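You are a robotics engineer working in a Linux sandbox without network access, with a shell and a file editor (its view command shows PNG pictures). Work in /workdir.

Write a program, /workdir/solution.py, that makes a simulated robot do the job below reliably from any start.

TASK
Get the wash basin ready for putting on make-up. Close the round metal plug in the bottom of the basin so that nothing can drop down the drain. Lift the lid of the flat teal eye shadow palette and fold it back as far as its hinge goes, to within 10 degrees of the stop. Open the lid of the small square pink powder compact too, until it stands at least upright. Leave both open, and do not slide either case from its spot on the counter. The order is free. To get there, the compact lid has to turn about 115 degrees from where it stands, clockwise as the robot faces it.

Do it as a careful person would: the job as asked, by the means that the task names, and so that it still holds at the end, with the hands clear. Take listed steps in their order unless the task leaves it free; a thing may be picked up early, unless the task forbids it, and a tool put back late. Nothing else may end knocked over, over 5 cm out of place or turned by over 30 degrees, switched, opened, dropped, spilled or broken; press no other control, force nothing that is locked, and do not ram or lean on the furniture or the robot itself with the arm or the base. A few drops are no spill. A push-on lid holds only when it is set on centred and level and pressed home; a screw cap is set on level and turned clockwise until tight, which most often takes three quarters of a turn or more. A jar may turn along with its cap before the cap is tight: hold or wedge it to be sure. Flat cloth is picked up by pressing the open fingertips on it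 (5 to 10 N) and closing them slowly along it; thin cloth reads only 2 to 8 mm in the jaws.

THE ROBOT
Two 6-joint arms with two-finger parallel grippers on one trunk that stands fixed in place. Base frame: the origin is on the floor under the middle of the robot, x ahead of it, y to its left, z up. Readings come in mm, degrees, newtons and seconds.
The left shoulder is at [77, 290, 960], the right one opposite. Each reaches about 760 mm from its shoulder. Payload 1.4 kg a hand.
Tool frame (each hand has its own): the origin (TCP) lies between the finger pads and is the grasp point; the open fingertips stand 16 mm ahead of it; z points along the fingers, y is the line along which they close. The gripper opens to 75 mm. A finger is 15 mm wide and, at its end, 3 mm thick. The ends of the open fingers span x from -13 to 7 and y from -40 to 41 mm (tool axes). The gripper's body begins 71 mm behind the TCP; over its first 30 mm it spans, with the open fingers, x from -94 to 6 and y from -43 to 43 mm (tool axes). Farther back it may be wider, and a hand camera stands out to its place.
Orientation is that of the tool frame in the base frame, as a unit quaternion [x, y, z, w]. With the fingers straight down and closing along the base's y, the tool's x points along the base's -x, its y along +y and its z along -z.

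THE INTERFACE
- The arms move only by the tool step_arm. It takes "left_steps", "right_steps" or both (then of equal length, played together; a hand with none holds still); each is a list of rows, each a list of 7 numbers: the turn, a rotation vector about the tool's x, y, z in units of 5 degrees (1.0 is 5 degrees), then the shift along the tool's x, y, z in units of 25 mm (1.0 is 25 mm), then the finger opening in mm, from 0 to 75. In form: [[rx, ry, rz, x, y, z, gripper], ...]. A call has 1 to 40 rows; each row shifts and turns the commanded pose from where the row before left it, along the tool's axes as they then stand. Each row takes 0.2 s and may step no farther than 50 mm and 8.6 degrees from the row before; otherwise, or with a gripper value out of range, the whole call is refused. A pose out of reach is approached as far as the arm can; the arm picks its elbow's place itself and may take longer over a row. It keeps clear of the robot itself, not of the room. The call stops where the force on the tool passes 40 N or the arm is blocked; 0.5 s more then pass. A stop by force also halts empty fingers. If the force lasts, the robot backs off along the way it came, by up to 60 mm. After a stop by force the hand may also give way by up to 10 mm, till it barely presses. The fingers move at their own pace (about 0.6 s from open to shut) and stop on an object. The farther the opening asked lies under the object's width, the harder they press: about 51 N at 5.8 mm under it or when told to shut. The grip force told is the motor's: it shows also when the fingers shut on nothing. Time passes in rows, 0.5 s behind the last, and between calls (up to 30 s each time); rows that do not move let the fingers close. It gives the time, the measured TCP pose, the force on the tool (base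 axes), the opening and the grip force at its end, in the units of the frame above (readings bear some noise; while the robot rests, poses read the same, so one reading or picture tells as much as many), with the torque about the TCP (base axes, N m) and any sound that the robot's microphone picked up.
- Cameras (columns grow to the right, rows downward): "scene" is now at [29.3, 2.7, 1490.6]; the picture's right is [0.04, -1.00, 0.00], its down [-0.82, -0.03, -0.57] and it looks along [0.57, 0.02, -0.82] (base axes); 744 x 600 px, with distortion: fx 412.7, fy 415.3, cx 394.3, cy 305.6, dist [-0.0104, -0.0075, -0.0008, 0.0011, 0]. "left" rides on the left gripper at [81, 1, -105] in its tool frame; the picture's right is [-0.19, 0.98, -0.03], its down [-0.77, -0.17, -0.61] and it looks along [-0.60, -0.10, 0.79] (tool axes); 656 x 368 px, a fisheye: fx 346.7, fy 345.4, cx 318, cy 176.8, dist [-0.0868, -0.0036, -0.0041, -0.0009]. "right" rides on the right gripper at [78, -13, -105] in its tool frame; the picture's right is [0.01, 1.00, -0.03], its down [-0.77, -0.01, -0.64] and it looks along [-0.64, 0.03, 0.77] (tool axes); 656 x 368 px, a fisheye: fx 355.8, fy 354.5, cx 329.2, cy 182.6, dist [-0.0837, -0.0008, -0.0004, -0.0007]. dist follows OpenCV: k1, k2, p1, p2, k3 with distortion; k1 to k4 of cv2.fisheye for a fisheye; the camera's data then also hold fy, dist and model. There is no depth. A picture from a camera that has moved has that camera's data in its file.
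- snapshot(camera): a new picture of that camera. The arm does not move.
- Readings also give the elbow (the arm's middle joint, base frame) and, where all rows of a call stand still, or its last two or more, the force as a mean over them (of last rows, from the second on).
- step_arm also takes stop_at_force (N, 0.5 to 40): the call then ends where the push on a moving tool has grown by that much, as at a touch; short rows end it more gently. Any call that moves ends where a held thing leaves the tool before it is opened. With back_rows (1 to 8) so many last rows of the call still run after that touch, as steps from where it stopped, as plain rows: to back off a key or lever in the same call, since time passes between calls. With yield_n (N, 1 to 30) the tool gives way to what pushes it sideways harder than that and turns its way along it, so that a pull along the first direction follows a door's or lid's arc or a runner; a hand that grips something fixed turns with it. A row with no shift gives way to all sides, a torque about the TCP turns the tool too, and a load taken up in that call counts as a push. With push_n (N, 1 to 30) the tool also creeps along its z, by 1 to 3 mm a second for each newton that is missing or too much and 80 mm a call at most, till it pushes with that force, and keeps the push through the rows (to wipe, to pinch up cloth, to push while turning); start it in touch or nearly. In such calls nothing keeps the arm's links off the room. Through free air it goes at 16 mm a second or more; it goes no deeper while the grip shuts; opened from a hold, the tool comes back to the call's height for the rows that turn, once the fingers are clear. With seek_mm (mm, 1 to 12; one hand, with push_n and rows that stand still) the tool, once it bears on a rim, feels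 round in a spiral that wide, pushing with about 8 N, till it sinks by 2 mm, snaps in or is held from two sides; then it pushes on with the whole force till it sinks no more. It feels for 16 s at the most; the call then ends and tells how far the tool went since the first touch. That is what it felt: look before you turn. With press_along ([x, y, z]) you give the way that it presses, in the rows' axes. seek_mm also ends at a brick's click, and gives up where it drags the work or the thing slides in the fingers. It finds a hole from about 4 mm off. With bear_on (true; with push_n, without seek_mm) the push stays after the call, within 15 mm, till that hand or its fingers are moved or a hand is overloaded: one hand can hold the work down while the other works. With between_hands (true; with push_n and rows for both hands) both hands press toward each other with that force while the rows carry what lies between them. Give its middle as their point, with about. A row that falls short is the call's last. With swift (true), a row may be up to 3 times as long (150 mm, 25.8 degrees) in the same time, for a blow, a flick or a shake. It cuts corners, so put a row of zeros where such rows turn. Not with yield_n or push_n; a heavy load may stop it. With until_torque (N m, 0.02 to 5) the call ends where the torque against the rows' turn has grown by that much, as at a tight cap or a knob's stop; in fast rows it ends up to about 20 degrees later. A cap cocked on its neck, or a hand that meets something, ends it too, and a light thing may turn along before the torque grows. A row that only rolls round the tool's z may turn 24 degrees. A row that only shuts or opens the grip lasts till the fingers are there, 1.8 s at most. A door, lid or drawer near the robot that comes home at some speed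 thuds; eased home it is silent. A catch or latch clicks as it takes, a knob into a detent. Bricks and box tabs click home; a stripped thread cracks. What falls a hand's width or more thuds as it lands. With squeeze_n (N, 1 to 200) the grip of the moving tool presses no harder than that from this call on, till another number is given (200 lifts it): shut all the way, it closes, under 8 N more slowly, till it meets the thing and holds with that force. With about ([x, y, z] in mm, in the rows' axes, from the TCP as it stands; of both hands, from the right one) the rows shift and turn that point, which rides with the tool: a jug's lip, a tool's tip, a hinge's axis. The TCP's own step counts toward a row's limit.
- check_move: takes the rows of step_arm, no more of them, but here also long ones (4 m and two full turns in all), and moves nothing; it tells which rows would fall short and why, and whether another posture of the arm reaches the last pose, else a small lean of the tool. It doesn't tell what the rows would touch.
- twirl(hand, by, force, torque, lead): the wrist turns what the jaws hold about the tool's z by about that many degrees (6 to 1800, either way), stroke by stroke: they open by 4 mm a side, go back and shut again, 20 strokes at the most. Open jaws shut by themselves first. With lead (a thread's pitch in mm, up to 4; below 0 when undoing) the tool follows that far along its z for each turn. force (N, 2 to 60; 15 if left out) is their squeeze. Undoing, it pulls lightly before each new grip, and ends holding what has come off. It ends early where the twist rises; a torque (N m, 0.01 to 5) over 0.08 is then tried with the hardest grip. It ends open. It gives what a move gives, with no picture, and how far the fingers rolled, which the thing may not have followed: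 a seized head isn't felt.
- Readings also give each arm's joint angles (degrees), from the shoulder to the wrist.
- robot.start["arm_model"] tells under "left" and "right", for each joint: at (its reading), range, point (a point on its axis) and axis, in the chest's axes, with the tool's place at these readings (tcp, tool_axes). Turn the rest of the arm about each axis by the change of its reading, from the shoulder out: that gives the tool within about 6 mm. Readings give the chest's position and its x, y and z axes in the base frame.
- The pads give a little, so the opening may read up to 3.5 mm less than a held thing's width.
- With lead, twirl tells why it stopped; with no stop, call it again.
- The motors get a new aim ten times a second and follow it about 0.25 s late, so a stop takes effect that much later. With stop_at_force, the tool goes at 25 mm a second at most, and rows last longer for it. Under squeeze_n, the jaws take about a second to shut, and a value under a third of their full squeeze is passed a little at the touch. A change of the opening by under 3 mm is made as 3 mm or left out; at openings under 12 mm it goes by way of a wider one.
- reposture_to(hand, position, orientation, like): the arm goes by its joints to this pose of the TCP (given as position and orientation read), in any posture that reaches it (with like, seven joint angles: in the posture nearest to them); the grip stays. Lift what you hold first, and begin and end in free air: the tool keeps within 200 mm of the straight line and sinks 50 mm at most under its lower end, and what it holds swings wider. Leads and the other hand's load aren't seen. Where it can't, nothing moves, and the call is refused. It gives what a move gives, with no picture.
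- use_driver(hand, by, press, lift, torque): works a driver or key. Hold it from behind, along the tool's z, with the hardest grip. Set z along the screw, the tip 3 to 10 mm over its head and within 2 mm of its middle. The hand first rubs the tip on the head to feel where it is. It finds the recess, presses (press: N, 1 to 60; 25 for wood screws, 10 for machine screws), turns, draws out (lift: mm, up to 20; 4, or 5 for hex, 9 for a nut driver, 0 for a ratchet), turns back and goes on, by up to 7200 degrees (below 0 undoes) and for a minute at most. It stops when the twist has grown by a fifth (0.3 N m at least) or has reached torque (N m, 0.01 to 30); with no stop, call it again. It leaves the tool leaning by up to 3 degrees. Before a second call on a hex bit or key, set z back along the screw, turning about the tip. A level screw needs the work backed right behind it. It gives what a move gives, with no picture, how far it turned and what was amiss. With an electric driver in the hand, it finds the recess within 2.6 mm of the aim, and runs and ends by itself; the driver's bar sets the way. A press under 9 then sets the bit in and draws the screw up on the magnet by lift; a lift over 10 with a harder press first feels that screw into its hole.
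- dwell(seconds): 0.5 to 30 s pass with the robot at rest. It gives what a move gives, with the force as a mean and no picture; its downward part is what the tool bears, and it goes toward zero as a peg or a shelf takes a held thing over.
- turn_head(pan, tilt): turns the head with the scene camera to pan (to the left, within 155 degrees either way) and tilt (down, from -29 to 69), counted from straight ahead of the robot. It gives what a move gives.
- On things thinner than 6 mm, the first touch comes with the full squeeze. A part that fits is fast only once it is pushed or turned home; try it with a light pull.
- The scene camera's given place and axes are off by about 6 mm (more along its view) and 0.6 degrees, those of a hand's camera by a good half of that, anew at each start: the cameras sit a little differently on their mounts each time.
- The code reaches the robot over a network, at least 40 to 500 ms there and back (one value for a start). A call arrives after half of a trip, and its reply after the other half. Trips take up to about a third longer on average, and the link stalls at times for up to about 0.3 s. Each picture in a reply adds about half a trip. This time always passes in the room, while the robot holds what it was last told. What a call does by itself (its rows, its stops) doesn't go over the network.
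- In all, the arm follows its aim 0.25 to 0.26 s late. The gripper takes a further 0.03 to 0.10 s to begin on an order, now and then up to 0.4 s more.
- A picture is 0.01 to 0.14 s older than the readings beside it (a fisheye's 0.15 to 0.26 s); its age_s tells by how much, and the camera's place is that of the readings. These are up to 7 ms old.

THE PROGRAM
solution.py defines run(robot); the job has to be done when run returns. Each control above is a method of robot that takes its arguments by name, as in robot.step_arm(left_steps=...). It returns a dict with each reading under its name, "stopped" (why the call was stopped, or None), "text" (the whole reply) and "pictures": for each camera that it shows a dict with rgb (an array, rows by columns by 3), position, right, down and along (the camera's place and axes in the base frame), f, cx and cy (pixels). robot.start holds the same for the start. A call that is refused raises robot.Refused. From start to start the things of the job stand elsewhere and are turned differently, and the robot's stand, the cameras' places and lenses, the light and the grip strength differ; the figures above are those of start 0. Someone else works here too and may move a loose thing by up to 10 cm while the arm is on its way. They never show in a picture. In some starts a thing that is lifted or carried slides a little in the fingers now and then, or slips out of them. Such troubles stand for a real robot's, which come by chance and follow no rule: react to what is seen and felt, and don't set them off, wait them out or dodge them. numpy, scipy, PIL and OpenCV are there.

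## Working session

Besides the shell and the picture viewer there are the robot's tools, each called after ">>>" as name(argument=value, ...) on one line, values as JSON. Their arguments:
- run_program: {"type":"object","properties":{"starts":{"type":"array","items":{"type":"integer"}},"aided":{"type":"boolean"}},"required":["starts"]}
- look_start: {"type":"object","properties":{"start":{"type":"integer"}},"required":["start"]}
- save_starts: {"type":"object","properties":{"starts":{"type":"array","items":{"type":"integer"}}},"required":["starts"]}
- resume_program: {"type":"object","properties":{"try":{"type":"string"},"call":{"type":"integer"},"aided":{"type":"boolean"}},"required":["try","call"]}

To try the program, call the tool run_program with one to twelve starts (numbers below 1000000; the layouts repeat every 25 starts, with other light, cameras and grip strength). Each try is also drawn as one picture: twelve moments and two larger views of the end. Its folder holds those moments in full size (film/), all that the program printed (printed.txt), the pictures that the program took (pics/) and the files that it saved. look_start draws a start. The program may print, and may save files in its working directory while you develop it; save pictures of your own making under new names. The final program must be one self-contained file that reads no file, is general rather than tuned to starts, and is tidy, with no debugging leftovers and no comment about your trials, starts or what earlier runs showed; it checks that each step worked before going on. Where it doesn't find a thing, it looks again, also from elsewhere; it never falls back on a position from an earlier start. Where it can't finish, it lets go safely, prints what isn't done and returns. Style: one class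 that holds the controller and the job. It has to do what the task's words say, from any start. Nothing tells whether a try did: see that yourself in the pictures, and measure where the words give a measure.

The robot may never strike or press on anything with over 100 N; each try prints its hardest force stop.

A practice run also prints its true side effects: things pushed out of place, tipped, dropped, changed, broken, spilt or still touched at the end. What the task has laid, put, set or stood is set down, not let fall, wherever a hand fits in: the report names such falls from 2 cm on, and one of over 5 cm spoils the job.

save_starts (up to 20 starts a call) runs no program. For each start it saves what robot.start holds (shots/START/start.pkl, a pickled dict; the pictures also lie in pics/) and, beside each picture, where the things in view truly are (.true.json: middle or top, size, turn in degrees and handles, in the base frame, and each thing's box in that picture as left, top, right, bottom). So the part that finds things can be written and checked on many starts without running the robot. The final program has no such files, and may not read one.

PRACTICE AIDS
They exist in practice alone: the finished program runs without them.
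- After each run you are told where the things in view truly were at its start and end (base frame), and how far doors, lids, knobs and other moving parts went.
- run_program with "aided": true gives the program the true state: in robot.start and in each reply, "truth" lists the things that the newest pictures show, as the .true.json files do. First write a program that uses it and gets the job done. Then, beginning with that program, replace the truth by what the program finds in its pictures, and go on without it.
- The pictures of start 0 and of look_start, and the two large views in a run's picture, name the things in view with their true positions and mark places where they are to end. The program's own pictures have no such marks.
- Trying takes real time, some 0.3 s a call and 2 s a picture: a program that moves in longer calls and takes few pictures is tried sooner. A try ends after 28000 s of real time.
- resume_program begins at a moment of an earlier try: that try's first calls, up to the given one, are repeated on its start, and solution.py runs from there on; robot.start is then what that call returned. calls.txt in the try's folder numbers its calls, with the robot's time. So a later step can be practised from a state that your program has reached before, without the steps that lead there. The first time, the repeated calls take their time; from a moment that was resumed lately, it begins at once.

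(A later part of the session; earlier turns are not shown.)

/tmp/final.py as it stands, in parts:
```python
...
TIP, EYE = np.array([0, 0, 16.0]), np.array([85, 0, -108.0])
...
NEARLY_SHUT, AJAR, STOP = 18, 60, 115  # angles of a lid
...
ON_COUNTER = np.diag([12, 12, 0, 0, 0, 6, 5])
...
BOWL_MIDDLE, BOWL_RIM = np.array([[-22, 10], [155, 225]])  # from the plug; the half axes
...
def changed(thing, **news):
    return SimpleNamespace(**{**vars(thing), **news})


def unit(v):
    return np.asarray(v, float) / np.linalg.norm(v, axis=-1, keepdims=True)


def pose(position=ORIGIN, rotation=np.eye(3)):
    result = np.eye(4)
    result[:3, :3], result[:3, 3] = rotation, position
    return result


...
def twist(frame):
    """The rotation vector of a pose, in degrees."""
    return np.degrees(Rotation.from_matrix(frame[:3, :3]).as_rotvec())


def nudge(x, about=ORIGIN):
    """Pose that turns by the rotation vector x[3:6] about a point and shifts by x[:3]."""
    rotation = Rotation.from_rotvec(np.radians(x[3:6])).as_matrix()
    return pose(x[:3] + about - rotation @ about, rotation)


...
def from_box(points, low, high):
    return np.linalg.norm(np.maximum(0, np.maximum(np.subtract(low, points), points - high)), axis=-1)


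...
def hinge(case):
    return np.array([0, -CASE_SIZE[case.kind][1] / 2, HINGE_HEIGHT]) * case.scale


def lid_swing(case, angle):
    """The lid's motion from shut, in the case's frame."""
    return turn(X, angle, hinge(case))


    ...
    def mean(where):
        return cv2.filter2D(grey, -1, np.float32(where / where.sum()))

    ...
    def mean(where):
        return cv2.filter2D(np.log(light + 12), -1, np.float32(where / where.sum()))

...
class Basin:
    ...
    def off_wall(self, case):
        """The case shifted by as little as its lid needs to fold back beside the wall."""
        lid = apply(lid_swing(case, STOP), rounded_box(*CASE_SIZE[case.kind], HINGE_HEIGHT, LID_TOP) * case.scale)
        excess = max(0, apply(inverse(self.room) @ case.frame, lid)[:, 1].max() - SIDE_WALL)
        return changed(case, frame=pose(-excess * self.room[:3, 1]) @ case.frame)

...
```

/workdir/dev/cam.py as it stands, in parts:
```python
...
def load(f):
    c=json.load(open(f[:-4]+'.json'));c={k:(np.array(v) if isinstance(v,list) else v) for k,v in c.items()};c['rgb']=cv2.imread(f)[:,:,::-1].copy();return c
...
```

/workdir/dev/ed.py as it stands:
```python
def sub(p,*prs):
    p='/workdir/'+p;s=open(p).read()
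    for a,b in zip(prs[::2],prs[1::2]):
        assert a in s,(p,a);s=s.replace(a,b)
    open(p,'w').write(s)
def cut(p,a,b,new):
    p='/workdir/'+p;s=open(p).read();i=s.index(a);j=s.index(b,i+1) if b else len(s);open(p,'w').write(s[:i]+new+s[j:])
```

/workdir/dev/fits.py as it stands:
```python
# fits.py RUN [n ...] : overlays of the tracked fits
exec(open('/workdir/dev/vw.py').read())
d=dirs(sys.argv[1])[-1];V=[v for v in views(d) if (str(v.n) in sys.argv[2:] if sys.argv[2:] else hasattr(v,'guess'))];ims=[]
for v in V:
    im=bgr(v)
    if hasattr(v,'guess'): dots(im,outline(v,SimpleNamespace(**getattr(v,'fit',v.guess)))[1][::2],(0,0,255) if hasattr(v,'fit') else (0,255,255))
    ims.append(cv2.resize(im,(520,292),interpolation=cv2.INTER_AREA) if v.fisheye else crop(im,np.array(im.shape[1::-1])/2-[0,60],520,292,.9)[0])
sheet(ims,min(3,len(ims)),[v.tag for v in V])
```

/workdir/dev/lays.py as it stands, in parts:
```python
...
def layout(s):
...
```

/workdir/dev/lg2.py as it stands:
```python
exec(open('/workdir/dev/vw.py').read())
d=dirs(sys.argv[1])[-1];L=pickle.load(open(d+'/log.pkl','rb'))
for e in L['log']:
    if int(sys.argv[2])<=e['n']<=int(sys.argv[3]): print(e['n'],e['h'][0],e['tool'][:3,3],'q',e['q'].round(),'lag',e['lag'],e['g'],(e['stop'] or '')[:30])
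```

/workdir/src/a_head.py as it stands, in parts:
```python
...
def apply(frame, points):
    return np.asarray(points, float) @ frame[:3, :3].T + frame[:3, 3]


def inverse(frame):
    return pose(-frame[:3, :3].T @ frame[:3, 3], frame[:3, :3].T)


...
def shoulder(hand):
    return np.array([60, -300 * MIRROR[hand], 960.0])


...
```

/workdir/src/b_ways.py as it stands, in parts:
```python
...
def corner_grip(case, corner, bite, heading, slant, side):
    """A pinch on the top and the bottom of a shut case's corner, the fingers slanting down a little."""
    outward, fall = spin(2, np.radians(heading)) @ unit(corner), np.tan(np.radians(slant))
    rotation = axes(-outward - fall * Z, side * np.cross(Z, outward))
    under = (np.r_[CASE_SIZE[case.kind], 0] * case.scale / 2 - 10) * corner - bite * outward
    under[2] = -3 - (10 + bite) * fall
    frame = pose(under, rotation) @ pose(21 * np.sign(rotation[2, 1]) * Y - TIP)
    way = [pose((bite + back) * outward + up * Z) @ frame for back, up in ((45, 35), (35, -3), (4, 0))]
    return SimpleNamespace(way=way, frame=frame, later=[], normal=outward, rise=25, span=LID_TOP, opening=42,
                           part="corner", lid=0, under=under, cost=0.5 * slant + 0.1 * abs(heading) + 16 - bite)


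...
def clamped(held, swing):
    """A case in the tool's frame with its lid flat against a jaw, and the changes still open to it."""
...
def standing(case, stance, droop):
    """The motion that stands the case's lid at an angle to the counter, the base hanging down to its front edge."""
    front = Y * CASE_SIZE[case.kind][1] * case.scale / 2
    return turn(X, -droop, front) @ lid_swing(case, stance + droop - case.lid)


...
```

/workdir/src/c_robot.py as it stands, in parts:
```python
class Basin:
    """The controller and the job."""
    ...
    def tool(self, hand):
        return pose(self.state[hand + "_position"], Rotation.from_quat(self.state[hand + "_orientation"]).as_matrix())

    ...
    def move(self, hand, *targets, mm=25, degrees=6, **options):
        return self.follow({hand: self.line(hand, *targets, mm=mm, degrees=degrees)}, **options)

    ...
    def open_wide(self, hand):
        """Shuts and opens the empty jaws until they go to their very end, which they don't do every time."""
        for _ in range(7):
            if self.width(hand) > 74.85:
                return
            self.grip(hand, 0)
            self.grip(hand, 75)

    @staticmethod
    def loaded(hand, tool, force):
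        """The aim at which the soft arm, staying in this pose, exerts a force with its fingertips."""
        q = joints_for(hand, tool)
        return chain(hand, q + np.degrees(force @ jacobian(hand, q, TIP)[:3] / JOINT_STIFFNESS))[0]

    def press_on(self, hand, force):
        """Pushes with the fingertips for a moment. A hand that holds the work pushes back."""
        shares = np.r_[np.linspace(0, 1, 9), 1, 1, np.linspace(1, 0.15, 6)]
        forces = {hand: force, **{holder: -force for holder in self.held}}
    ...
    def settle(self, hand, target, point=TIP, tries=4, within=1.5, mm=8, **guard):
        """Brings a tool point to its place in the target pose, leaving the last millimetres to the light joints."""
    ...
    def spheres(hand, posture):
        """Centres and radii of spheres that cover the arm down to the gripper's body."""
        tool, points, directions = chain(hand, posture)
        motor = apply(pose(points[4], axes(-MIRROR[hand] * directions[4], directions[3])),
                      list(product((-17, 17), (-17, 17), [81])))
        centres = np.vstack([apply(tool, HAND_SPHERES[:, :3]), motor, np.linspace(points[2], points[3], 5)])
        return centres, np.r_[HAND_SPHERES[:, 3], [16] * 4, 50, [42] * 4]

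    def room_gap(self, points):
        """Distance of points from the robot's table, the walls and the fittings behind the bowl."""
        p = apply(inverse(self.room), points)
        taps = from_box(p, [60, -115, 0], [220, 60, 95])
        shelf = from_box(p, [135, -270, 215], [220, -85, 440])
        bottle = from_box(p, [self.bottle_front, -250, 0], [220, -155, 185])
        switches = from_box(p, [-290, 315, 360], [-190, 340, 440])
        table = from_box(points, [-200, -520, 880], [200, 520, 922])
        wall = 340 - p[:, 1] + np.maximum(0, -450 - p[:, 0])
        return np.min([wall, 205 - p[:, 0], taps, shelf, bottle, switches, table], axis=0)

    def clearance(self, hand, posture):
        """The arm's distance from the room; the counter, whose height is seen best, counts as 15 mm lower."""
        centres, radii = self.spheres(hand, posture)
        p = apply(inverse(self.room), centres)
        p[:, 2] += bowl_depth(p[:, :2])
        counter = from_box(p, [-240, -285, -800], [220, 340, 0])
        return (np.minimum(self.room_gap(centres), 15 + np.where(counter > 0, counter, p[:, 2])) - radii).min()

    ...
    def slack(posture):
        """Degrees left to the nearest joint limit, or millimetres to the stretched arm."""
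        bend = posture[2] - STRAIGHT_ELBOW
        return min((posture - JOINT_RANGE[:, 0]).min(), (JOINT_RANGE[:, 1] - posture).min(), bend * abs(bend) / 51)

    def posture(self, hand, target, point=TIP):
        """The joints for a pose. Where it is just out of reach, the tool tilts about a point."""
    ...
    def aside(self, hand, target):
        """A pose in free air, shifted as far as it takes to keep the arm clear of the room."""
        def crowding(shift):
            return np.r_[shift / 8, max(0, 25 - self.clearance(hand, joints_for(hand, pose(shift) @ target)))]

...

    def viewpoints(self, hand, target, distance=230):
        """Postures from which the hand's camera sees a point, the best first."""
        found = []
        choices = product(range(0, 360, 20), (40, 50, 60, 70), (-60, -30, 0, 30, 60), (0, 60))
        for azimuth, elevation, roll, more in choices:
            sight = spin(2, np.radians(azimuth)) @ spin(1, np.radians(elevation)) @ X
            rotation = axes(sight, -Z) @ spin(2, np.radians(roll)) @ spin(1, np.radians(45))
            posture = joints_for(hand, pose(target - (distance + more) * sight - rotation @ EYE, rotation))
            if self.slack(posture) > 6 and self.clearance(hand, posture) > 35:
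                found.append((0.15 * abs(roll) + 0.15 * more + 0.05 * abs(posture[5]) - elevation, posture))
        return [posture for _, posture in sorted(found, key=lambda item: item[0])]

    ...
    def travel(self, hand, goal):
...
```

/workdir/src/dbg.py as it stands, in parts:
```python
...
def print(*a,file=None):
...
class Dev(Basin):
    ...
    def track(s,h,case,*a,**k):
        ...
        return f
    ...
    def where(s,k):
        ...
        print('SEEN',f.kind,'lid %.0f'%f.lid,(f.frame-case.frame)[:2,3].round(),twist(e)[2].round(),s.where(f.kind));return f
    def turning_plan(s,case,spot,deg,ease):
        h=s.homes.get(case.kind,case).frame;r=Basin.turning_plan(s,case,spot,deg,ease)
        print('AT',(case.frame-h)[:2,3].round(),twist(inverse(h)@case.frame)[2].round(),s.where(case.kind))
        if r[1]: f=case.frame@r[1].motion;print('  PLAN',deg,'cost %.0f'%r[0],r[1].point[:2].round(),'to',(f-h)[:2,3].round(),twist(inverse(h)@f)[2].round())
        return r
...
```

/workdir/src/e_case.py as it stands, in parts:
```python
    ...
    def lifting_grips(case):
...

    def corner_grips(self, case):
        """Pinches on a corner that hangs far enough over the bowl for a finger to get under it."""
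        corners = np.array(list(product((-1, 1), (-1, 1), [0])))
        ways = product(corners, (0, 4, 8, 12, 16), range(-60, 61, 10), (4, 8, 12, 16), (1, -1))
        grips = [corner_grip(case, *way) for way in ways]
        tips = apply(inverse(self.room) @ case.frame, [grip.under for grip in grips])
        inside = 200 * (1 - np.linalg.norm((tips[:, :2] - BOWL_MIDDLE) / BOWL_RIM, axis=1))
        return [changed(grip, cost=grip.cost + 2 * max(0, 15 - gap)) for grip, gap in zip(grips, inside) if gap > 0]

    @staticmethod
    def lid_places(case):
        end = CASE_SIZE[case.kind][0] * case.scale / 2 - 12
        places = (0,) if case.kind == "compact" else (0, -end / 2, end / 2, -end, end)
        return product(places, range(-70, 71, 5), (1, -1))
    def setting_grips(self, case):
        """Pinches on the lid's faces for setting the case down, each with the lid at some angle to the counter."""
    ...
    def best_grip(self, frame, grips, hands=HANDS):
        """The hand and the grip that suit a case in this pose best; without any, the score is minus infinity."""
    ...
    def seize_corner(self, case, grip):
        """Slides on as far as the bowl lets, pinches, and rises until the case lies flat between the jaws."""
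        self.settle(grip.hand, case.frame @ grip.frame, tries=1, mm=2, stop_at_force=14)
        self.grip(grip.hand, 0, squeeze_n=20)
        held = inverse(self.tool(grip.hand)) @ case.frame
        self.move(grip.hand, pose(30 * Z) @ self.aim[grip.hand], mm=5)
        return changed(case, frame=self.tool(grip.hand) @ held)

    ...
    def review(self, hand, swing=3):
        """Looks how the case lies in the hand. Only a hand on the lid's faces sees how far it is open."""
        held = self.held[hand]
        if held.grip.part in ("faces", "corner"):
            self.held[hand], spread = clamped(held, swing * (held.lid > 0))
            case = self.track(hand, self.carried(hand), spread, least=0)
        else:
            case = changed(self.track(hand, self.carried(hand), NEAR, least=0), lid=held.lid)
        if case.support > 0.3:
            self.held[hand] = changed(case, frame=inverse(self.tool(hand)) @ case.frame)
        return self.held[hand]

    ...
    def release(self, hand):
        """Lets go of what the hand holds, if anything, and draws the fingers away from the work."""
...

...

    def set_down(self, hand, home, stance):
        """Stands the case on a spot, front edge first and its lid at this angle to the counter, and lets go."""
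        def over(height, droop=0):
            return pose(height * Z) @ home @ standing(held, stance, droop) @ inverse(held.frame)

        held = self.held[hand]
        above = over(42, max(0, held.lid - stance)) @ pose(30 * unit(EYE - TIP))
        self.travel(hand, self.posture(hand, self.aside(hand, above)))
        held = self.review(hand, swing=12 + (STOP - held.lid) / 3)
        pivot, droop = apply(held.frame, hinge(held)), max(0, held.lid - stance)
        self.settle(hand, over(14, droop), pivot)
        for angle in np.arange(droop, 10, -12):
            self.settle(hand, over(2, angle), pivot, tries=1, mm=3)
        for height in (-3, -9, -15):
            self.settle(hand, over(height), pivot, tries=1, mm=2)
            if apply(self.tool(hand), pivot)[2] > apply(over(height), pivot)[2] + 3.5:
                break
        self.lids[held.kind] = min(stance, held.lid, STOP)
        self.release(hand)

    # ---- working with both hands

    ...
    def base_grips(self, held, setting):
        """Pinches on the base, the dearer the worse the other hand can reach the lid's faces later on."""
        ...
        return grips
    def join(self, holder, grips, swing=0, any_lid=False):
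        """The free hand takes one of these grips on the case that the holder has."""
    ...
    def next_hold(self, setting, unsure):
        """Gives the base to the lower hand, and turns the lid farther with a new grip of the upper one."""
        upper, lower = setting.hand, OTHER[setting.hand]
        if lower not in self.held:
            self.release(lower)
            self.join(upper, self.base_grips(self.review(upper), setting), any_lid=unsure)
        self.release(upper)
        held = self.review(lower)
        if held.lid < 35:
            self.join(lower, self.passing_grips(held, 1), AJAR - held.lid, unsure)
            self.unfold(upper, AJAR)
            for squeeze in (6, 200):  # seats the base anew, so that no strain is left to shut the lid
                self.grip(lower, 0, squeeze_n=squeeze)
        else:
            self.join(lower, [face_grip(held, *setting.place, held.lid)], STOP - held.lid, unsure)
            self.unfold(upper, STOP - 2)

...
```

```bash
cd /workdir && cat > dev/wall2.py <<'E'
exec(open('/workdir/dev/lays.py').read())
for s,q in ((3,[11,51,59,48,99,109]),(8,[-10,53,83,-10,56,56]),(4,[-18,41,103,-14,42,-36])):
    b,_=layout(s);q=np.array(q,float);c,r=b.spheres('left',q);p=apply(inverse(b.room),c).round()
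    print(s,'elbow',p[-5],'wrist',p[-1],'motor',p[-9:-5].mean(0),'hand',p[6],p[7],'eye',p[9],'shoulder',apply(inverse(b.room),shoulder('left')).round(),'clear %.0f'%b.clearance('left',q))
E
python dev/wall2.py; ls runs/103_start103/film runs/092_start104/film | tr '\n' ' '; grep -n "def chain" -A22 src/a_head.py
```

```text
3 elbow [-424.  270.  334.] wrist [-176.  234.  307.] motor [-74.  219.2 268.5] hand [-131.  235.  198.] [-148.  230.  238.] eye [-97. 110. 183.] shoulder [-648.  301.  168.] clear 20
8 elbow [-453.   73.  316.] wrist [-313.  235.  181.] motor [-242.  316.  203.] hand [-235.  286.  116.] [-273.  280.  138.] eye [-216.  161.   86.] shoulder [-605. -101.  157.] clear -14
4 elbow [-495.   52.  352.] wrist [-394.  216.  189.] motor [-337.5  308.8  204. ] hand [-325.  266.  123.] [-364.  264.  142.] eye [-368.  273.    0.] shoulder [-595. -113.  153.] clear -5
runs/092_start104/film: 00_0s.png 01_31s.png 02_65s.png 03_101s.png 04_144s.png 05_207s.png 06_297s.png 07_394s.png 08_493s.png 09_578s.png 10_679s.png 11_716s.png  runs/103_start103/film: 00_0s.png 01_10s.png 02_60s.png 03_79s.png 04_125s.png 05_152s.png 06_192s.png 07_232s.png 08_295s.png 09_346s.png 10_424s.png 11_481s.png 130:def chain(hand, joints):
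131-    """Forward kinematics: the tool's pose, and a point on and the axis of each joint."""
132-    s, q = MIRROR[hand], np.radians(joints)
133-    links = (([0, 0, 0], 2, s, 0), ([20, 0, 0], 1, 1, 0), ([0, 0, 264], 1, 1, np.pi / 2),
134-             ([245, 0, 60], 1, 1, 0), ([74, 0, 0], 2, -s, np.pi / 2), ([0, 0, 0], 0, s, 0))
135-    point, rotation, points, directions = shoulder(hand), np.eye(3), [], []
136-    for angle, (offset, index, sign, zero) in zip(q, links):
137-        point = point + rotation @ offset
138-        points.append(point)
139-        directions.append(sign * rotation[:, index])
140-        rotation = rotation @ spin(index, sign * (angle - zero))
141-    return pose(point, rotation) @ WRIST_TO_TOOL, np.array(points), np.array(directions)
142-
143-
144-def joints_for(hand, tool):
145-    """Inverse kinematics; the farther a pose lies out of reach, the more the elbow comes out overstretched."""
146-    s, wrist = MIRROR[hand], tool @ inverse(WRIST_TO_TOOL)
147-    w = wrist[:3, 3] - shoulder(hand)
148-    yaw = np.arctan2(w[1], w[0])
149-    local = spin(2, -yaw) @ wrist[:3, :3]
150-    pitch, swing = np.arctan2(-local[2, 0], local[0, 0]), np.arcsin(np.clip(local[1, 0], -1, 1))
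151-    rest = (spin(1, pitch) @ spin(2, swing)).T @ local
152-    out, up = np.hypot(w[0], w[1]) - 20 - 74 * np.cos(pitch), w[2] + 74 * np.sin(pitch)
```

```bash
cd /workdir && cat > dev/o17.py <<'E'
# lifting and setting scores for the palettes as seen in the sweep
exec(open('/workdir/dev/lays.py').read())
out=[]
for d in sorted(glob.glob('runs/09[2-4]_*'),key=lambda d:int(d.split('start')[1])%25):
    s=int(d.split('start')[1]);b,_=layout(s%25);L=pickle.load(open(d+'/log.pkl','rb'));st=pickle.loads(list(L['marks'].values())[-1][1])
    if 'palette' not in st['homes']: continue
    b.room=st['room'];c=st['homes']['palette']
    out.append('%d:%.0f/%.0f'%(s,b.best_grip(c.frame,b.lifting_grips(c)).score,b.best_grip(b.off_wall(c).frame,b.setting_grips(c)).score))
print(*out)
E
python dev/o17.py; python - <<'E'
exec(open('dev/ed.py').read())
sub('src/c_robot.py','''        table = from_box(points''','''        door_frame = from_box(p, [-400, 325, -800], [-315, 340, 1200])
        table = from_box(points''','switches, table], axis=0)','switches, door_frame, table], axis=0)')
E
python dev/o17.py; grep -n "def with_lid" -A8 src/b_view.py; grep -n "def match_case" -A30 src/b_view.py
```

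```text
100:-13/-18 101:18/22 102:18/16 103:-inf/-22 104:-15/24 129:3/24 105:-inf/-58 130:-inf/-39 106:-11/25 107:17/20 108:16/20 109:-0/21 110:15/1 111:-inf/25 112:17/20 113:-13/23 114:0/20 139:5/20 114:0/20 115:2/21 116:-44/20 117:17/22 118:-inf/-3 119:0/22 120:17/22 121:-4/25 122:-12/24 123:-inf/-14 124:-inf/18
100:-13/-18 101:18/22 102:18/16 103:-inf/-22 104:-59/24 129:-1/24 105:-inf/-58 130:-inf/-39 106:-11/25 107:17/20 108:16/20 109:-0/20 110:15/1 111:-inf/25 112:17/19 113:-13/23 114:0/20 139:5/20 114:0/20 115:2/21 116:-44/20 117:17/22 118:-inf/-3 119:-44/22 120:17/22 121:-4/25 122:-12/24 123:-inf/-14 124:-inf/18
53:def with_lid(case, angle):
54-    """The case opened to another angle. The base stays where it is, unless a hand holds the lid."""
55-    by_lid = hasattr(case, "grip") and case.grip.part != "base"
56-    return changed(case, lid=angle, frame=case.frame @ lid_swing(case, (case.lid - angle) * by_lid))
57-
58-
59-def case_pixels(view, case, points):
60-    """Pixels of points of the unscaled, shut case; those above the base ride on the lid."""
61-    scaled = points * case.scale
101:def match_case(view, case, spread, any_lid=False):
102-    """The case shifted, turned and opened until it covers as much of its own colour and as little else as can be."""
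103-    def slab(outer, inner):
104-        ring, half = np.array([[-1, -1], [1, -1], [1, 1], [-1, 1]]), np.array(CASE_SIZE[case.kind]) / 2
105-        rings = (0, outer), (0, inner), (3, inner)
106-        return case.scale * np.vstack([np.c_[ring * (half - rim), [z] * 4] for rim, z in rings])
107-
108-    sight, size = apply(inverse(view.camera) @ case.frame, Z * BASE_TOP), 200
109-    gaze = axes(sight, X)
110-    focal = size / 2 * np.linalg.norm(sight) / (CASE_SIZE[case.kind][0] / 2 + 75)
111-    rays = np.dstack([*(np.mgrid[:size, :size][::-1] - size / 2), np.full((size, size), focal)])
112-    pixels = project(view, rays @ gaze.T)
113-    shade = tint(view, case.kind)
114-    shade -= np.median(shade)
115-    lit = np.clip((cv2.blur(view.rgb.max(-1), (3, 3)) - 35) / 30 + 3 * np.maximum(0, shade - 0.4), 0.05, 1)
116-    shown = (np.abs(pixels / shade.shape[::-1] - 0.5) < 0.5).all(-1)
117-    faint = 0.22 if view.fisheye else 0.11  # the head sees the thin rims blurred, but on an even ground
118-    votes = sample(np.clip(1.83 * (shade / faint - 1), -1, 1) * lit, pixels) * shown
119-    worth = np.stack([0 * votes, votes, np.clip(votes, -0.03, 0.9)]).reshape(3, -1)  # ground, paint, mirror or powder
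120-    slabs, to_gaze = (slab(0, BASE_TOP), slab(LID_TOP, HINGE_HEIGHT)), inverse(view.camera @ pose(ORIGIN, gaze))
121-
122-    def score(trial):
123-        canvas = np.zeros((size, size), np.uint8)
124-        frames = to_gaze @ trial.frame, to_gaze @ trial.frame @ lid_swing(trial, trial.lid)
125-        base_first = sum(frame[:3, 2] @ apply(frames[0], hinge(case)) for frame in frames) < 0
126-        for index in (0, 1) if base_first else (1, 0):
127-            points = apply(frames[index], slabs[index])
128-            flat = np.int32(16 * (focal * points[:, :2] / np.maximum(points[:, 2:], 20) + size / 2))
129-            cv2.fillConvexPoly(canvas, cv2.convexHull(flat[:8]), 1, shift=4)
130-            if (points[4] - points[0]) @ points[4] < 0:
131-                cv2.fillConvexPoly(canvas, flat[8:], 2, shift=4)
```

```bash
cd /workdir && python - <<'E'
exec(open('dev/ed.py').read())
sub('src/c_robot.py','[-400, 325, -800]','[-400, 331, -800]',
'''            if self.slack(posture) > 6 and self.clearance(hand, posture) > 35:
                found.append((0.15 * abs(roll) + 0.15 * more + 0.05 * abs(posture[5]) - elevation, posture))
''','''            if self.slack(posture) > 6 and (gap := self.clearance(hand, posture)) > 35:
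                found.append((0.15 * (abs(roll) + more) + 0.05 * abs(posture[5]) - elevation - min(gap, 60), posture))
''')
cut('src/e_case.py','    def corner_grips','    @staticmethod\n    def lid_places','''    def corner_grips(self, case):
        """Pinches on a corner that hangs over the bowl. Their ways end where the lower finger is still sure of room."""
        corners, grips = np.array(list(product((-1, 1), (-1, 1), [0]))), []
        for choice in product(corners, (0, 4, 8, 12, 16), range(-60, 61, 10), (4, 8, 12, 16), (1, -1)):
            grip = corner_grip(case, *choice)
            tip = apply(inverse(self.room) @ case.frame, grip.under)
            inside = 200 * (1 - np.linalg.norm((tip[:2] - BOWL_MIDDLE) / BOWL_RIM))
            if inside > 0:
                grip.way.append(pose(np.clip(16 - inside, 0, choice[1] + 4) * grip.normal) @ grip.frame)
                grips.append(changed(grip, cost=grip.cost + 2 * max(0, 15 - inside)))
        return grips

''')
sub('src/b_ways.py','((45, 35), (35, -3), (4, 0))]','((45, 35), (35, -3))]')
sub('src/e_case.py','''            self.join(upper, self.base_grips(self.review(upper), setting), any_lid=unsure)
''','''            held = self.review(upper)
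            self.join(upper, self.base_grips(held, setting), any_lid=unsure and held.grip.part != "corner")
''')
E
python dev/o17.py; for s in 118 43 105 49; do dev/tr 103_start$s all | grep -B4 "^MARK up" | grep sup; done; dev/tr 103_start49 all | grep -A14 "^MARK up"
```

```text
100:-13/-18 101:18/22 102:18/16 103:-inf/-22 104:-48/24 129:-1/24 105:-inf/-58 130:-inf/-39 106:-11/25 107:17/20 108:16/20 109:-0/20 110:15/1 111:-inf/25 112:17/20 113:-13/23 114:0/20 139:5/20 114:0/20 115:2/21 116:-44/20 117:17/22 118:-inf/-3 119:-34/22 120:17/22 121:-4/25 122:-12/24 123:-inf/-14 124:-inf/18
46 l sup 0.87 k1.056 L0 [ 66.2 -27.4  11.6] y [ 3 13 56] 41.9 -0.0
50 l sup 0.87 k1.056 L0 [ 66.6 -28.4  10.9] y [ 3 10 56] 42.0 -0.0
56 l sup 0.57 k1.056 L0 [ 70.1 -25.6  10.7] y [ 1  0 57] 18.1 -0.0
37 l sup 0.55 k1.074 L0 [ 45.  -60.2   6.2] y [ 4 11 56] 42.1 -0.0
41 l sup 0.95 k1.074 L0 [ 64.  -27.6  15.7] y [ 3 12 56] 41.9 -0.0
45 l sup 0.97 k1.074 L0 [ 64.4 -26.8  15.3] y [ 3 11 56] 41.9 -0.0
51 l sup 0.53 k1.074 L0 [ 64.6 -26.5  11.1] y [ 1  0 57] 18.2 -0.0
34 l sup 0.96 k1.043 L0 [-65.4  53.   11. ] y [  4 -16  55] 42.0 -0.0
38 l sup 0.87 k1.043 L0 [-57.5  24.3  13.1] y [  4 -15  55] 42.0 -0.0
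44 l sup 0.74 k1.043 L0 [-59.3  20.2   9.8] y [ 1  0 57] 17.8 -0.0
43 l sup 0.97 k0.988 L0 [ 44.7 -53.7  10.5] y [ 3 11 56] 42.0 -0.0
47 l sup 0.99 k0.988 L0 [ 58.4 -18.7  18.6] y [ 2 12 56] 42.0 -0.0
51 l sup 0.93 k0.988 L0 [ 55.5 -21.9  11.4] y [ 2  9 57] 42.0 -0.0
57 l sup 0.82 k0.988 L0 [ 51.1 -24.1  12. ] y [ 0 -3 57] 16.8 -0.0
MARK up59 59 83.2
SETTING (0, 35, -1) 119 17
61 l sup 0.83 k0.988 L0 [ 53.2 -27.3  12.4] y [ 0 -3 57] 16.8 -0.0
63 l sup 0.89 k0.988 L0 [ 53.3 -31.   12.1] y [ 0 -4 57] 16.8 -0.0
TAKE palette right [-18.   -0.    5.2] [55.9  1.  82.9] score 22.0
Trying again, as the right camera has lost the palette.
67 l sup 0.90 k0.988 L0 [ 48.8 -31.   12.1] y [ 0 -4 57] 16.8 -0.0
70 l sup 0.81 k0.988 L0 [ 47.7 -33.1  12.2] y [ 0 -4 57] 16.8 -0.0
TAKE palette right [-18.   -0.    5.2] [55.9  1.  82.9] score 32.0
Trying again, as the right camera has lost the palette.
74 l sup 0.85 k0.988 L0 [ 44.2 -33.   12.3] y [ 0 -4 57] 16.8 -0.0
77 l sup 0.78 k0.988 L0 [ 45.8 -34.2  12.4] y [ 0 -4 57] 16.8 -0.0
TAKE palette right [-18.   -0.    5.2] [55.9  1.  82.9] score 30.0
79 r sup 0.50 k0.988 L0 [ -96.8  -26.5 -114. ] y [ -7  55 -13] 74.9 -0.0
82 r sup 0.62 k0.988 L0 [-67.1  -3.5 -44.5] y [  0  56 -12] 74.9 -0.0
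```

```bash
cd /workdir && python dev/lg2.py 103_start118 38 54 | cut -c1-110; dev/tr 103_start118 all | sed -n 9,13p; python dev/fits.py 103_start49 51 57 65 72 77 79
```

```text
39 l [708.9  72.8 822.3] q [ 26.  71.  73. -40. 101. -90.] lag [ 0.1  0.2 -0.6  0.3  0.4  0.3] 42.0 
40 l [708.7  72.9 820.4] q [ 26.  72.  73. -39. 101. -90.] lag [ 0.1  0.2 -0.7  0.9  0.2  0.2] 42.0 
41 l [709.1  73.2 818.3] q [ 26.  72.  72. -38. 101. -90.] lag [ 0.1  0.1 -0.3  0.3  0.2  0.2] 42.0 
43 l [732.5  66.9 816.6] q [ 25.  77.  60. -31. 102. -90.] lag [-0.6  0.7 -1.5  0.3 -1.  -0.5] 42.0 
44 l [733.2  66.8 816.6] q [ 25.  78.  59. -30. 102. -90.] lag [-0.7  0.6 -1.4 -0.2 -1.7 -0.5] 42.0 
45 l [733.4  66.6 816.6] q [ 25.  78.  58. -29. 103. -90.] lag [-0.7  0.6 -1.8  0.2 -1.9 -0.3] 41.9 
47 l [733.   67.2 816.4] q [ 25.  77.  60. -31. 101. -91.] lag [-1.8  0.7 -0.8 -2.3 -4.3 -0.7] 42.0 
48 l [732.5  68.3 816.1] q [ 25.  77.  62. -35.  99. -92.] lag [-2.3  0.7 -1.1 -2.5 -2.9 -0.4] 42.0 
49 l [732.5  68.4 816. ] q [ 25.  78.  62. -36.  99. -92.] lag [-2.3  0.5 -0.5 -3.4 -3.  -0.4] 42.0 
51 l [731.9  68.9 818.2] q [ 25.  77.  62. -35. 100. -92.] lag [-0. -0. -0.  0.  0.  0.] 42.0 stopped in row 5
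52 l [732.9  67.1 822.2] q [ 25.  77.  62. -36. 100. -92.] lag [ 0.  -0.   0.1  1.1  0.6  0. ] 18.9 
53 l [730.2  68.5 828.5] q [ 25.  75.  64. -33. 100. -91.] lag [ 0.  -2.   0.6 -0.1  0.6 -0.2] 18.4 
54 l [730.2  68.5 828.3] q [ 25.  75.  64. -33. 100. -91.] lag [ 0.  -2.   0.6 -0.1  0.6 -0.2] 18.4 
28 l sup 0.82 k1.056 L0 [-58.5 -77.4  57. ] y [ 3 11 56] 42.0 -0.0
30 l sup 0.94 k1.056 L0 [ -0.5 -71.   51.5] y [ 3 12 56] 42.0 -0.0
34 l sup 0.87 k1.056 L0 [ 44.9 -70.2  50.1] y [ 3 13 56] 42.0 -0.0
38 l sup 0.73 k1.056 L0 [ 40.7 -60.7  10.4] y [ 4 11 56] 42.0 -0.0
42 l sup 0.87 k1.056 L0 [ 52.5 -54.2  13.5] y [ 3 12 56] 42.0 -0.0
```

View /workdir/dev/t.png

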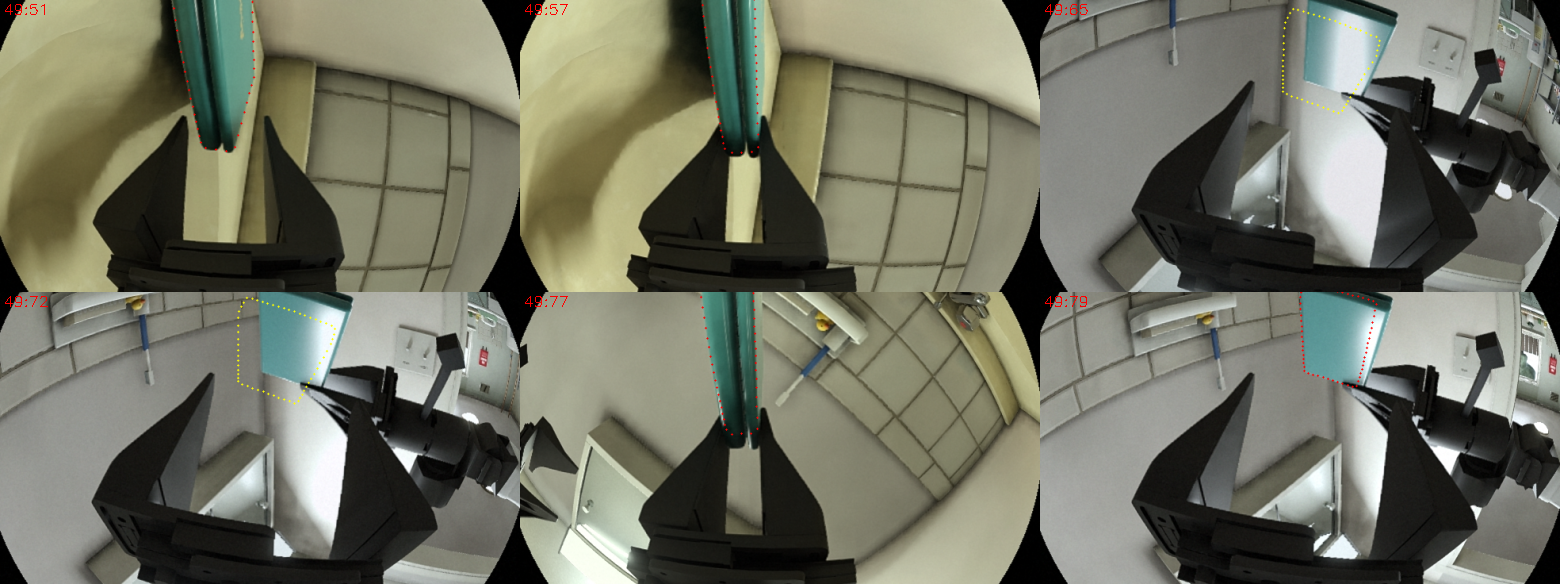

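```bash
cd /workdir && python - <<'E'
exec(open('dev/ed.py').read())
sub('src/b_ways.py','case.scale / 2 - 10) * corner - bite * outward','case.scale / 2 - 13) * corner - (bite - 13) * outward',
'-3 - (10 + bite) * fall','-3 - bite * fall','((45, 35), (35, -3))]','((35, 35), (25, -3))]','+ 16 - bite)','+ 26 - bite)')
sub('src/e_case.py','(0, 4, 8, 12, 16), range','(9, 13, 17, 21, 25), range','choice[1] + 4)','choice[1] - 6)','stop_at_force=14','stop_at_force=18',
'''        held = inverse(self.tool(grip.hand)) @ case.frame
        self.move(grip.hand, pose(30 * Z) @ self.aim[grip.hand], mm=5)
        return changed(case, frame=self.tool(grip.hand) @ held)''','''        held, _ = clamped(changed(case, frame=inverse(self.tool(grip.hand)) @ case.frame, grip=grip), 0)
        self.move(grip.hand, pose(30 * Z) @ self.aim[grip.hand], mm=5)
        return changed(case, frame=self.tool(grip.hand) @ held.frame)''',
'''        if held.grip.part in ("faces", "corner"):
            self.held[hand], spread = clamped(held, swing * (held.lid > 0))''','''        if held.grip.part == "corner":  # the camera sees only the case's edge
            return held
        if held.grip.part == "faces":
            self.held[hand], spread = clamped(held, swing)''')
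cut('src/e_case.py','    def set_down','    # ---- working with both','''    def set_down(self, hand, spot, stance):
        """Stands the case on a spot, front edge first and its lid at this angle to the counter, and lets go."""
        def over(height, droop=0):
            return pose(height * Z) @ spot @ standing(held, stance, droop) @ inverse(held.frame)

        held = self.held[hand]
        above = over(42, max(0, held.lid - stance)) @ pose(30 * unit(EYE - TIP))
        self.travel(hand, self.posture(hand, self.aside(hand, above)))
        held = self.review(hand, swing=12 + (STOP - held.lid) / 3)
        pivot, droop = apply(held.frame, hinge(held)), max(0, held.lid - stance)
        self.settle(hand, over(14, droop), pivot)
        for angle in np.arange(droop, 10, -12):
            self.settle(hand, over(2, angle), pivot, tries=1, mm=3)
        for check in (held.grip.part == "faces", False):
            for height in (-3, -9, -15):
                self.settle(hand, over(height), pivot, tries=1, mm=2)
                if apply(self.tool(hand), pivot)[2] > apply(over(height), pivot)[2] + 3.5:
                    break
            error = self.misplacement(held, stance) if check else np.zeros(6)
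            if np.linalg.norm(error) < 8:
                break
            spot = spot @ nudge(0.9 * error)
            self.settle(hand, over(8), pivot, tries=2, mm=3)
        self.lids[held.kind] = min(stance, held.lid, STOP)
        self.release(hand)

    def misplacement(self, held, stance):
        """The shift and turn that would bring a case, still held but down, to its spot, if the head can see it."""
        home = self.off_wall(self.homes[held.kind])
        frame = home.frame @ lid_swing(home, max(0, stance - held.lid))
        case = self.track("scene", changed(home, frame=frame, lid=min(stance, held.lid)), ON_COUNTER, least=0)
        error = inverse(case.frame) @ frame
        return np.r_[error[:3, 3], twist(error)] * [1, 1, 0, 0, 0, 1] * (case.support > 0.4)

''')
sub('src/dbg.py','    def turning_plan','''    def misplacement(s,held,stance):
        r=Basin.misplacement(s,held,stance);h=s.homes[held.kind];o=s.off_wall(h);v=s.VIEWS[-1];e=inverse(v['guess']['frame'])@v['fit']['frame']
        print('CHECK',held.kind,'sup %.2f'%v['fit']['support'],(v['fit']['frame']-v['guess']['frame']+o.frame-h.frame)[:2,3].round(),twist(e)[2].round(),'fix' if np.linalg.norm(r)>=8 else '',s.where(held.kind),s.robot.n-s.robot.truth[held.kind[0]+'lid']['n']);return r
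    def turning_plan''')
E
python dev/o16.py 18 | cut -c1-150; src/mk j6; cat dev/j6.py
```

```text
18 true k1.054 edge -inf corner -11 cost 36 gap 8 clear 36 left [-13. -13.] [ 25.  94. -21.] [ 23.  71.  74. -43.  96. -89.] 0.3s
18 118 k1.055 edge -inf corner -15 cost 39 gap 6 clear 34 left [-13. -13.] [ 25.  94. -21.] [ 23.  72.  75. -45.  95. -89.] 0.3s
18 43 k1.074 edge -inf corner -15 cost 39 gap 6 clear 34 left [-13. -13.] [ 25.  94. -21.] [ 23.  73.  72. -43.  95. -89.] 0.2s
undefined: set() unused: {'time'}
def job(b):
    b.work()
```

>>> run_program(starts=[205,218,224,203,204,219,200,210,216,208,213,222], aided=true)

```text
start 205: the simulator could not run this start; take another

start 218: the simulator could not run this start; take another

start 224: the simulator could not run this start; take another

start 203: the simulator could not run this start; take another

start 204: the simulator could not run this start; take another

start 219: the simulator could not run this start; take another

start 200: the simulator could not run this start; take another

start 210: the simulator could not run this start; take another

start 216: the simulator could not run this start; take another

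start 208: the simulator could not run this start; take another

start 213: the simulator could not run this start; take another

start 222: the simulator could not run this start; take another
```

```bash
cd /workdir && dev/tr 104 | grep -v "^ROOM\|^PRESS\|^DROP\|^DOWN" | cut -c1-130
```

```text
ls: cannot access 'runs/104*': No such file or directory
```

```bash
cd /workdir && python -c "import ast;ast.parse(open('solution.py').read());print('parses')" && wc solution.py && df -h /workdir /tmp | cat && du -sh runs && ls runs | tail -3
```

```text
parses
 1785 11902 98052 solution.py
Filesystem      Size  Used Avail Use% Mounted on
/dev/vda        252G   25G   57G  31% /
/dev/vda        252G   25G   57G  31% /
23G	runs
103_start123
103_start43
103_start49
```

>>> run_program(starts=[118,230], aided=true)

```text
start 118: the program ran to its end; ended at 590 s after 349 calls; force stops 0; side effects: none; picture: runs/105_start118/film.png
truly, at the start (base frame, mm): basin stopper middle [552.0, -23.0, 710.0], slid to 14.0 (shut 0.0, open 14.0); compact lid middle [758.0, 135.0, 825.0], turned to -0.0 degrees (shut 0.0, open 115.0); compact lid middle [314.0, -96.0, 822.0], turned to -0.0 degrees (shut 0.0, open 115.0); soap pump middle [468.0, -222.0, 982.0], slid to -0.0 (shut 0.0, open 12.0); powder compact middle [315.0, -96.0, 813.0], turned -102.0 degrees; soap bottle middle [462.0, -226.0, 885.0], turned -173.0 degrees; bath soap box middle [507.0, -298.0, 1065.0], turned -137.0 degrees; small rubber duck middle [549.0, -244.0, 1068.0], turned -167.0 degrees; cold basin tap middle [595.0, -191.0, 856.0], turned to 0.0 degrees (shut 0.0, open 120.0); toothbrush middle [596.0, -243.0, 1140.0], turned -47.0 degrees; tip-out tray middle [444.0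, 152.0, 674.0], turned to -0.0 degrees (shut 0.0, open 40.0); drain lift rod middle [647.0, -166.0, 879.0], slid to -0.0 (shut 0.0, open 20.0); hot basin tap middle [676.0, -117.0, 856.0], turned to 0.0 degrees (shut 0.0, open 120.0); sprayer trigger middle [232.0, -425.0, 694.0], turned to -0.0 degrees (shut 0.0, open 9.0); bidet sprayer middle [263.0, -444.0, 674.0], turned 133.0 degrees
truly, at the end (base frame, mm): basin stopper middle [552.0, -23.0, 696.0], slid to 0.0 (shut 0.0, open 14.0); compact lid middle [709.0, 135.0, 856.0], turned to 115.0 degrees (shut 0.0, open 115.0); compact lid middle [349.0, -109.0, 842.0], turned to 115.0 degrees (shut 0.0, open 115.0); toothbrush middle [596.0, -243.0, 1140.0], turned -47.0 degrees; bath soap box middle [507.0, -298.0, 1065.0], turned -137.0 degrees; small rubber duck middle [549.0, -244.0, 1068.0], turned -167.0 degrees; bathroom light switch middle [611.0, 400.0, 1212.0], turned to 50.0 degrees (shut 0.0, open 50.0); soap pump middle [468.0, -222.0, 982.0], slid to -0.0 (shut 0.0, open 12.0); fan switch middle [646.0, 362.0, 1203.0], turned to -0.0 degrees (shut 0.0, open 50.0); right mirror door middle [469.0, -273.0, 1738.0], slid to 0.0 (shut 0.0, open 225.0)
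truly, parts that move: basin stopper slides from 0 (shut) to 14 (open) mm: 14 at the start, -0 to 14 on the way, 0 at the end; compact lid turns from 0 (shut) to 115 (open) degrees: -0 at the start, -0 to -0 on the way, -0 at the end; compact lid turns from 0 (shut) to 115 (open) degrees: -0 at the start, -0 to -0 on the way, -0 at the end; soap pump slides from 0 (shut) to 12 (open) mm: -0 at the start, -0 to -0 on the way, -0 at the end; cold basin tap turns from 0 (shut) to 120 (open) degrees: 0 at the start, 0 to 0 on the way, 0 at the end; tip-out tray turns from 0 (shut) to 40 (open) degrees: -0 at the start, -0 to -0 on the way, -0 at the end; drain lift rod slides from 0 (shut) to 20 (open) mm: -0 at the start, -0 to 20 on the way, 20 at the end; hot basin tap turns from 0 (shut) to 120 (open) degrees: 0 at the start, 0 to 0 on the way, 0 at the end

start 230: the program ran to its end; ended at 594 s after 334 calls; force stops 0; side effects: none; picture: runs/105_start230/film.png
truly, at the start (base frame, mm): basin stopper middle [613.0, -42.0, 701.0], slid to 14.0 (shut 0.0, open 14.0); compact lid middle [751.0, 192.0, 816.0], turned to -0.0 degrees (shut 0.0, open 115.0); compact lid middle [317.0, -76.0, 814.0], turned to -0.0 degrees (shut 0.0, open 115.0); powder compact middle [318.0, -75.0, 805.0], turned -54.0 degrees; tip-out tray middle [492.0, 125.0, 666.0], turned to -0.0 degrees (shut 0.0, open 40.0); soap pump middle [585.0, -295.0, 973.0], slid to -0.0 (shut 0.0, open 12.0); soap bottle middle [579.0, -300.0, 876.0], turned -169.0 degrees; small rubber duck middle [626.0, -263.0, 1059.0], turned -163.0 degrees; bath soap box middle [588.0, -319.0, 1056.0], turned -133.0 degrees
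truly, at the end (base frame, mm): basin stopper middle [613.0, -42.0, 687.0], slid to 0.0 (shut 0.0, open 14.0); compact lid middle [804.0, 172.0, 845.0], turned to 110.6 degrees (shut 0.0, open 115.0); compact lid middle [354.0, -47.0, 836.0], turned to 114.9 degrees (shut 0.0, open 115.0); bathroom light switch middle [640.0, 385.0, 1204.0], turned to 50.0 degrees (shut 0.0, open 50.0); toothbrush middle [673.0, -258.0, 1131.0], turned -43.0 degrees; fan switch middle [678.0, 349.0, 1194.0], turned to -0.0 degrees (shut 0.0, open 50.0); bath soap box middle [588.0, -319.0, 1056.0], turned -133.0 degrees; small rubber duck middle [626.0, -263.0, 1059.0], turned -163.0 degrees; right mirror door middle [549.0, -297.0, 1729.0], slid to 0.0 (shut 0.0, open 225.0)
truly, parts that move: basin stopper slides from 0 (shut) to 14 (open) mm: 14 at the start, -0 to 14 on the way, 0 at the end; compact lid turns from 0 (shut) to 115 (open) degrees: -0 at the start, -0 to -0 on the way, -0 at the end; compact lid turns from 0 (shut) to 115 (open) degrees: -0 at the start, -0 to -0 on the way, -0 at the end; tip-out tray turns from 0 (shut) to 40 (open) degrees: -0 at the start, -0 to -0 on the way, -0 at the end; soap pump slides from 0 (shut) to 12 (open) mm: -0 at the start, -0 to -0 on the way, -0 at the end; bathroom light switch turns from 0 (shut) to 50 (open) degrees: 50 at the start, 50 to 50 on the way, 50 at the end; fan switch turns from 0 (shut) to 50 (open) degrees: -0 at the start, -0 to -0 on the way, -0 at the end; right mirror door slides from 0 (shut) to 225 (open) mm: 0 at the start, 0 to 0 on the way, 0 at the end
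```

```bash
cd /workdir && dev/tr 105 | grep -v "^ROOM\|^PRESS\|^DROP\|^DOWN" | cut -c1-220 | head -120
```

```text
== runs/105_start118 349 590.0 s step_arm
SETTING (0, -55, 1) 119 15
SEEN compact lid 113 [-4. -2.] -3.0 true 115 off [-5. -2.  0.] yaw -3
SETTING (0, 0, -1) 130 -3
SEEN palette lid 111 [ 5. -5.] -1.0 true 115 off [ 6. -4.  0.] yaw -2
== runs/105_start230 334 593.6 s step_arm
SETTING (0, -15, 1) 119 24
SEEN compact lid 115 [1. 2.] -0.0 true 115 off [1. 2. 0.] yaw -0
SETTING (0, 5, -1) 45 -20
SEEN palette lid 42 [ 8. -4.] -2.0 true 45 off [ -2. -15.   0.] yaw -1
SPREAD
  WAY [-27.1 -29.5  17. ] [ 34.2 -78.8 -51.2] [  0.  -32.8  50.5] score -31
SEEN palette lid 109 [ 10. -12.] 11.0 true 111 off [ -0. -22.  -1.] yaw 10
```

```bash
cd /workdir && wc -l src/*.py && cat src/mk && cat src/final.py && cat dev/tr
```

```text
  166 src/a_head.py
  369 src/b_view.py
  184 src/b_ways.py
  268 src/c_robot.py
   94 src/d_job.py
   90 src/dbg.py
  336 src/e_case.py
   54 src/f_plug.py
    5 src/final.py
  223 src/g_run.py
 1789 total
#!/bin/sh
# mk job [run mark]
cd /workdir; python src/final.py /tmp/final.py; cat /tmp/final.py src/dbg.py dev/$1.py > solution.py
[ -n "$2" ] && python - $2 $3 <<'P'
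import sys,glob,pickle
d=glob.glob('/workdir/runs/%s*'%sys.argv[1])[0]
t,s=pickle.load(open(d+'/log.pkl','rb'))['marks'][sys.argv[2]]
open('/workdir/solution.py','a').write('\nRESUME=%r\nFROM=%r\n'%(s,sys.argv[2]))
print(d,'call',[l.split()[0] for l in open(d+'/calls.txt') if l.split()[0].isdigit() and abs(float(l.split()[1])-t)<.06])
P
python dev/lint.py solution.py; exit 0
import glob,sys
parts=[open(f).read().strip('\n') for f in sorted(glob.glob('/workdir/src/[a-z]_*.py'))]
out=''
for p in parts: out+=('' if not out else '\n\n' if p.startswith(' ') else '\n\n\n')+p
open(sys.argv[1],'w').write(out+'\n')
#!/bin/sh
# tr RUN [all]: the dev log of each start of a run
cd /workdir; for D in $(ls -d runs/$1*); do echo "== $D $(tail -1 $D/calls.txt)"; if [ -n "$2" ]; then cat $D/track.txt; else grep -v ' sup \|^MARK\|^TAKE' $D/track.txt; fi | cut -c1-200; done
```

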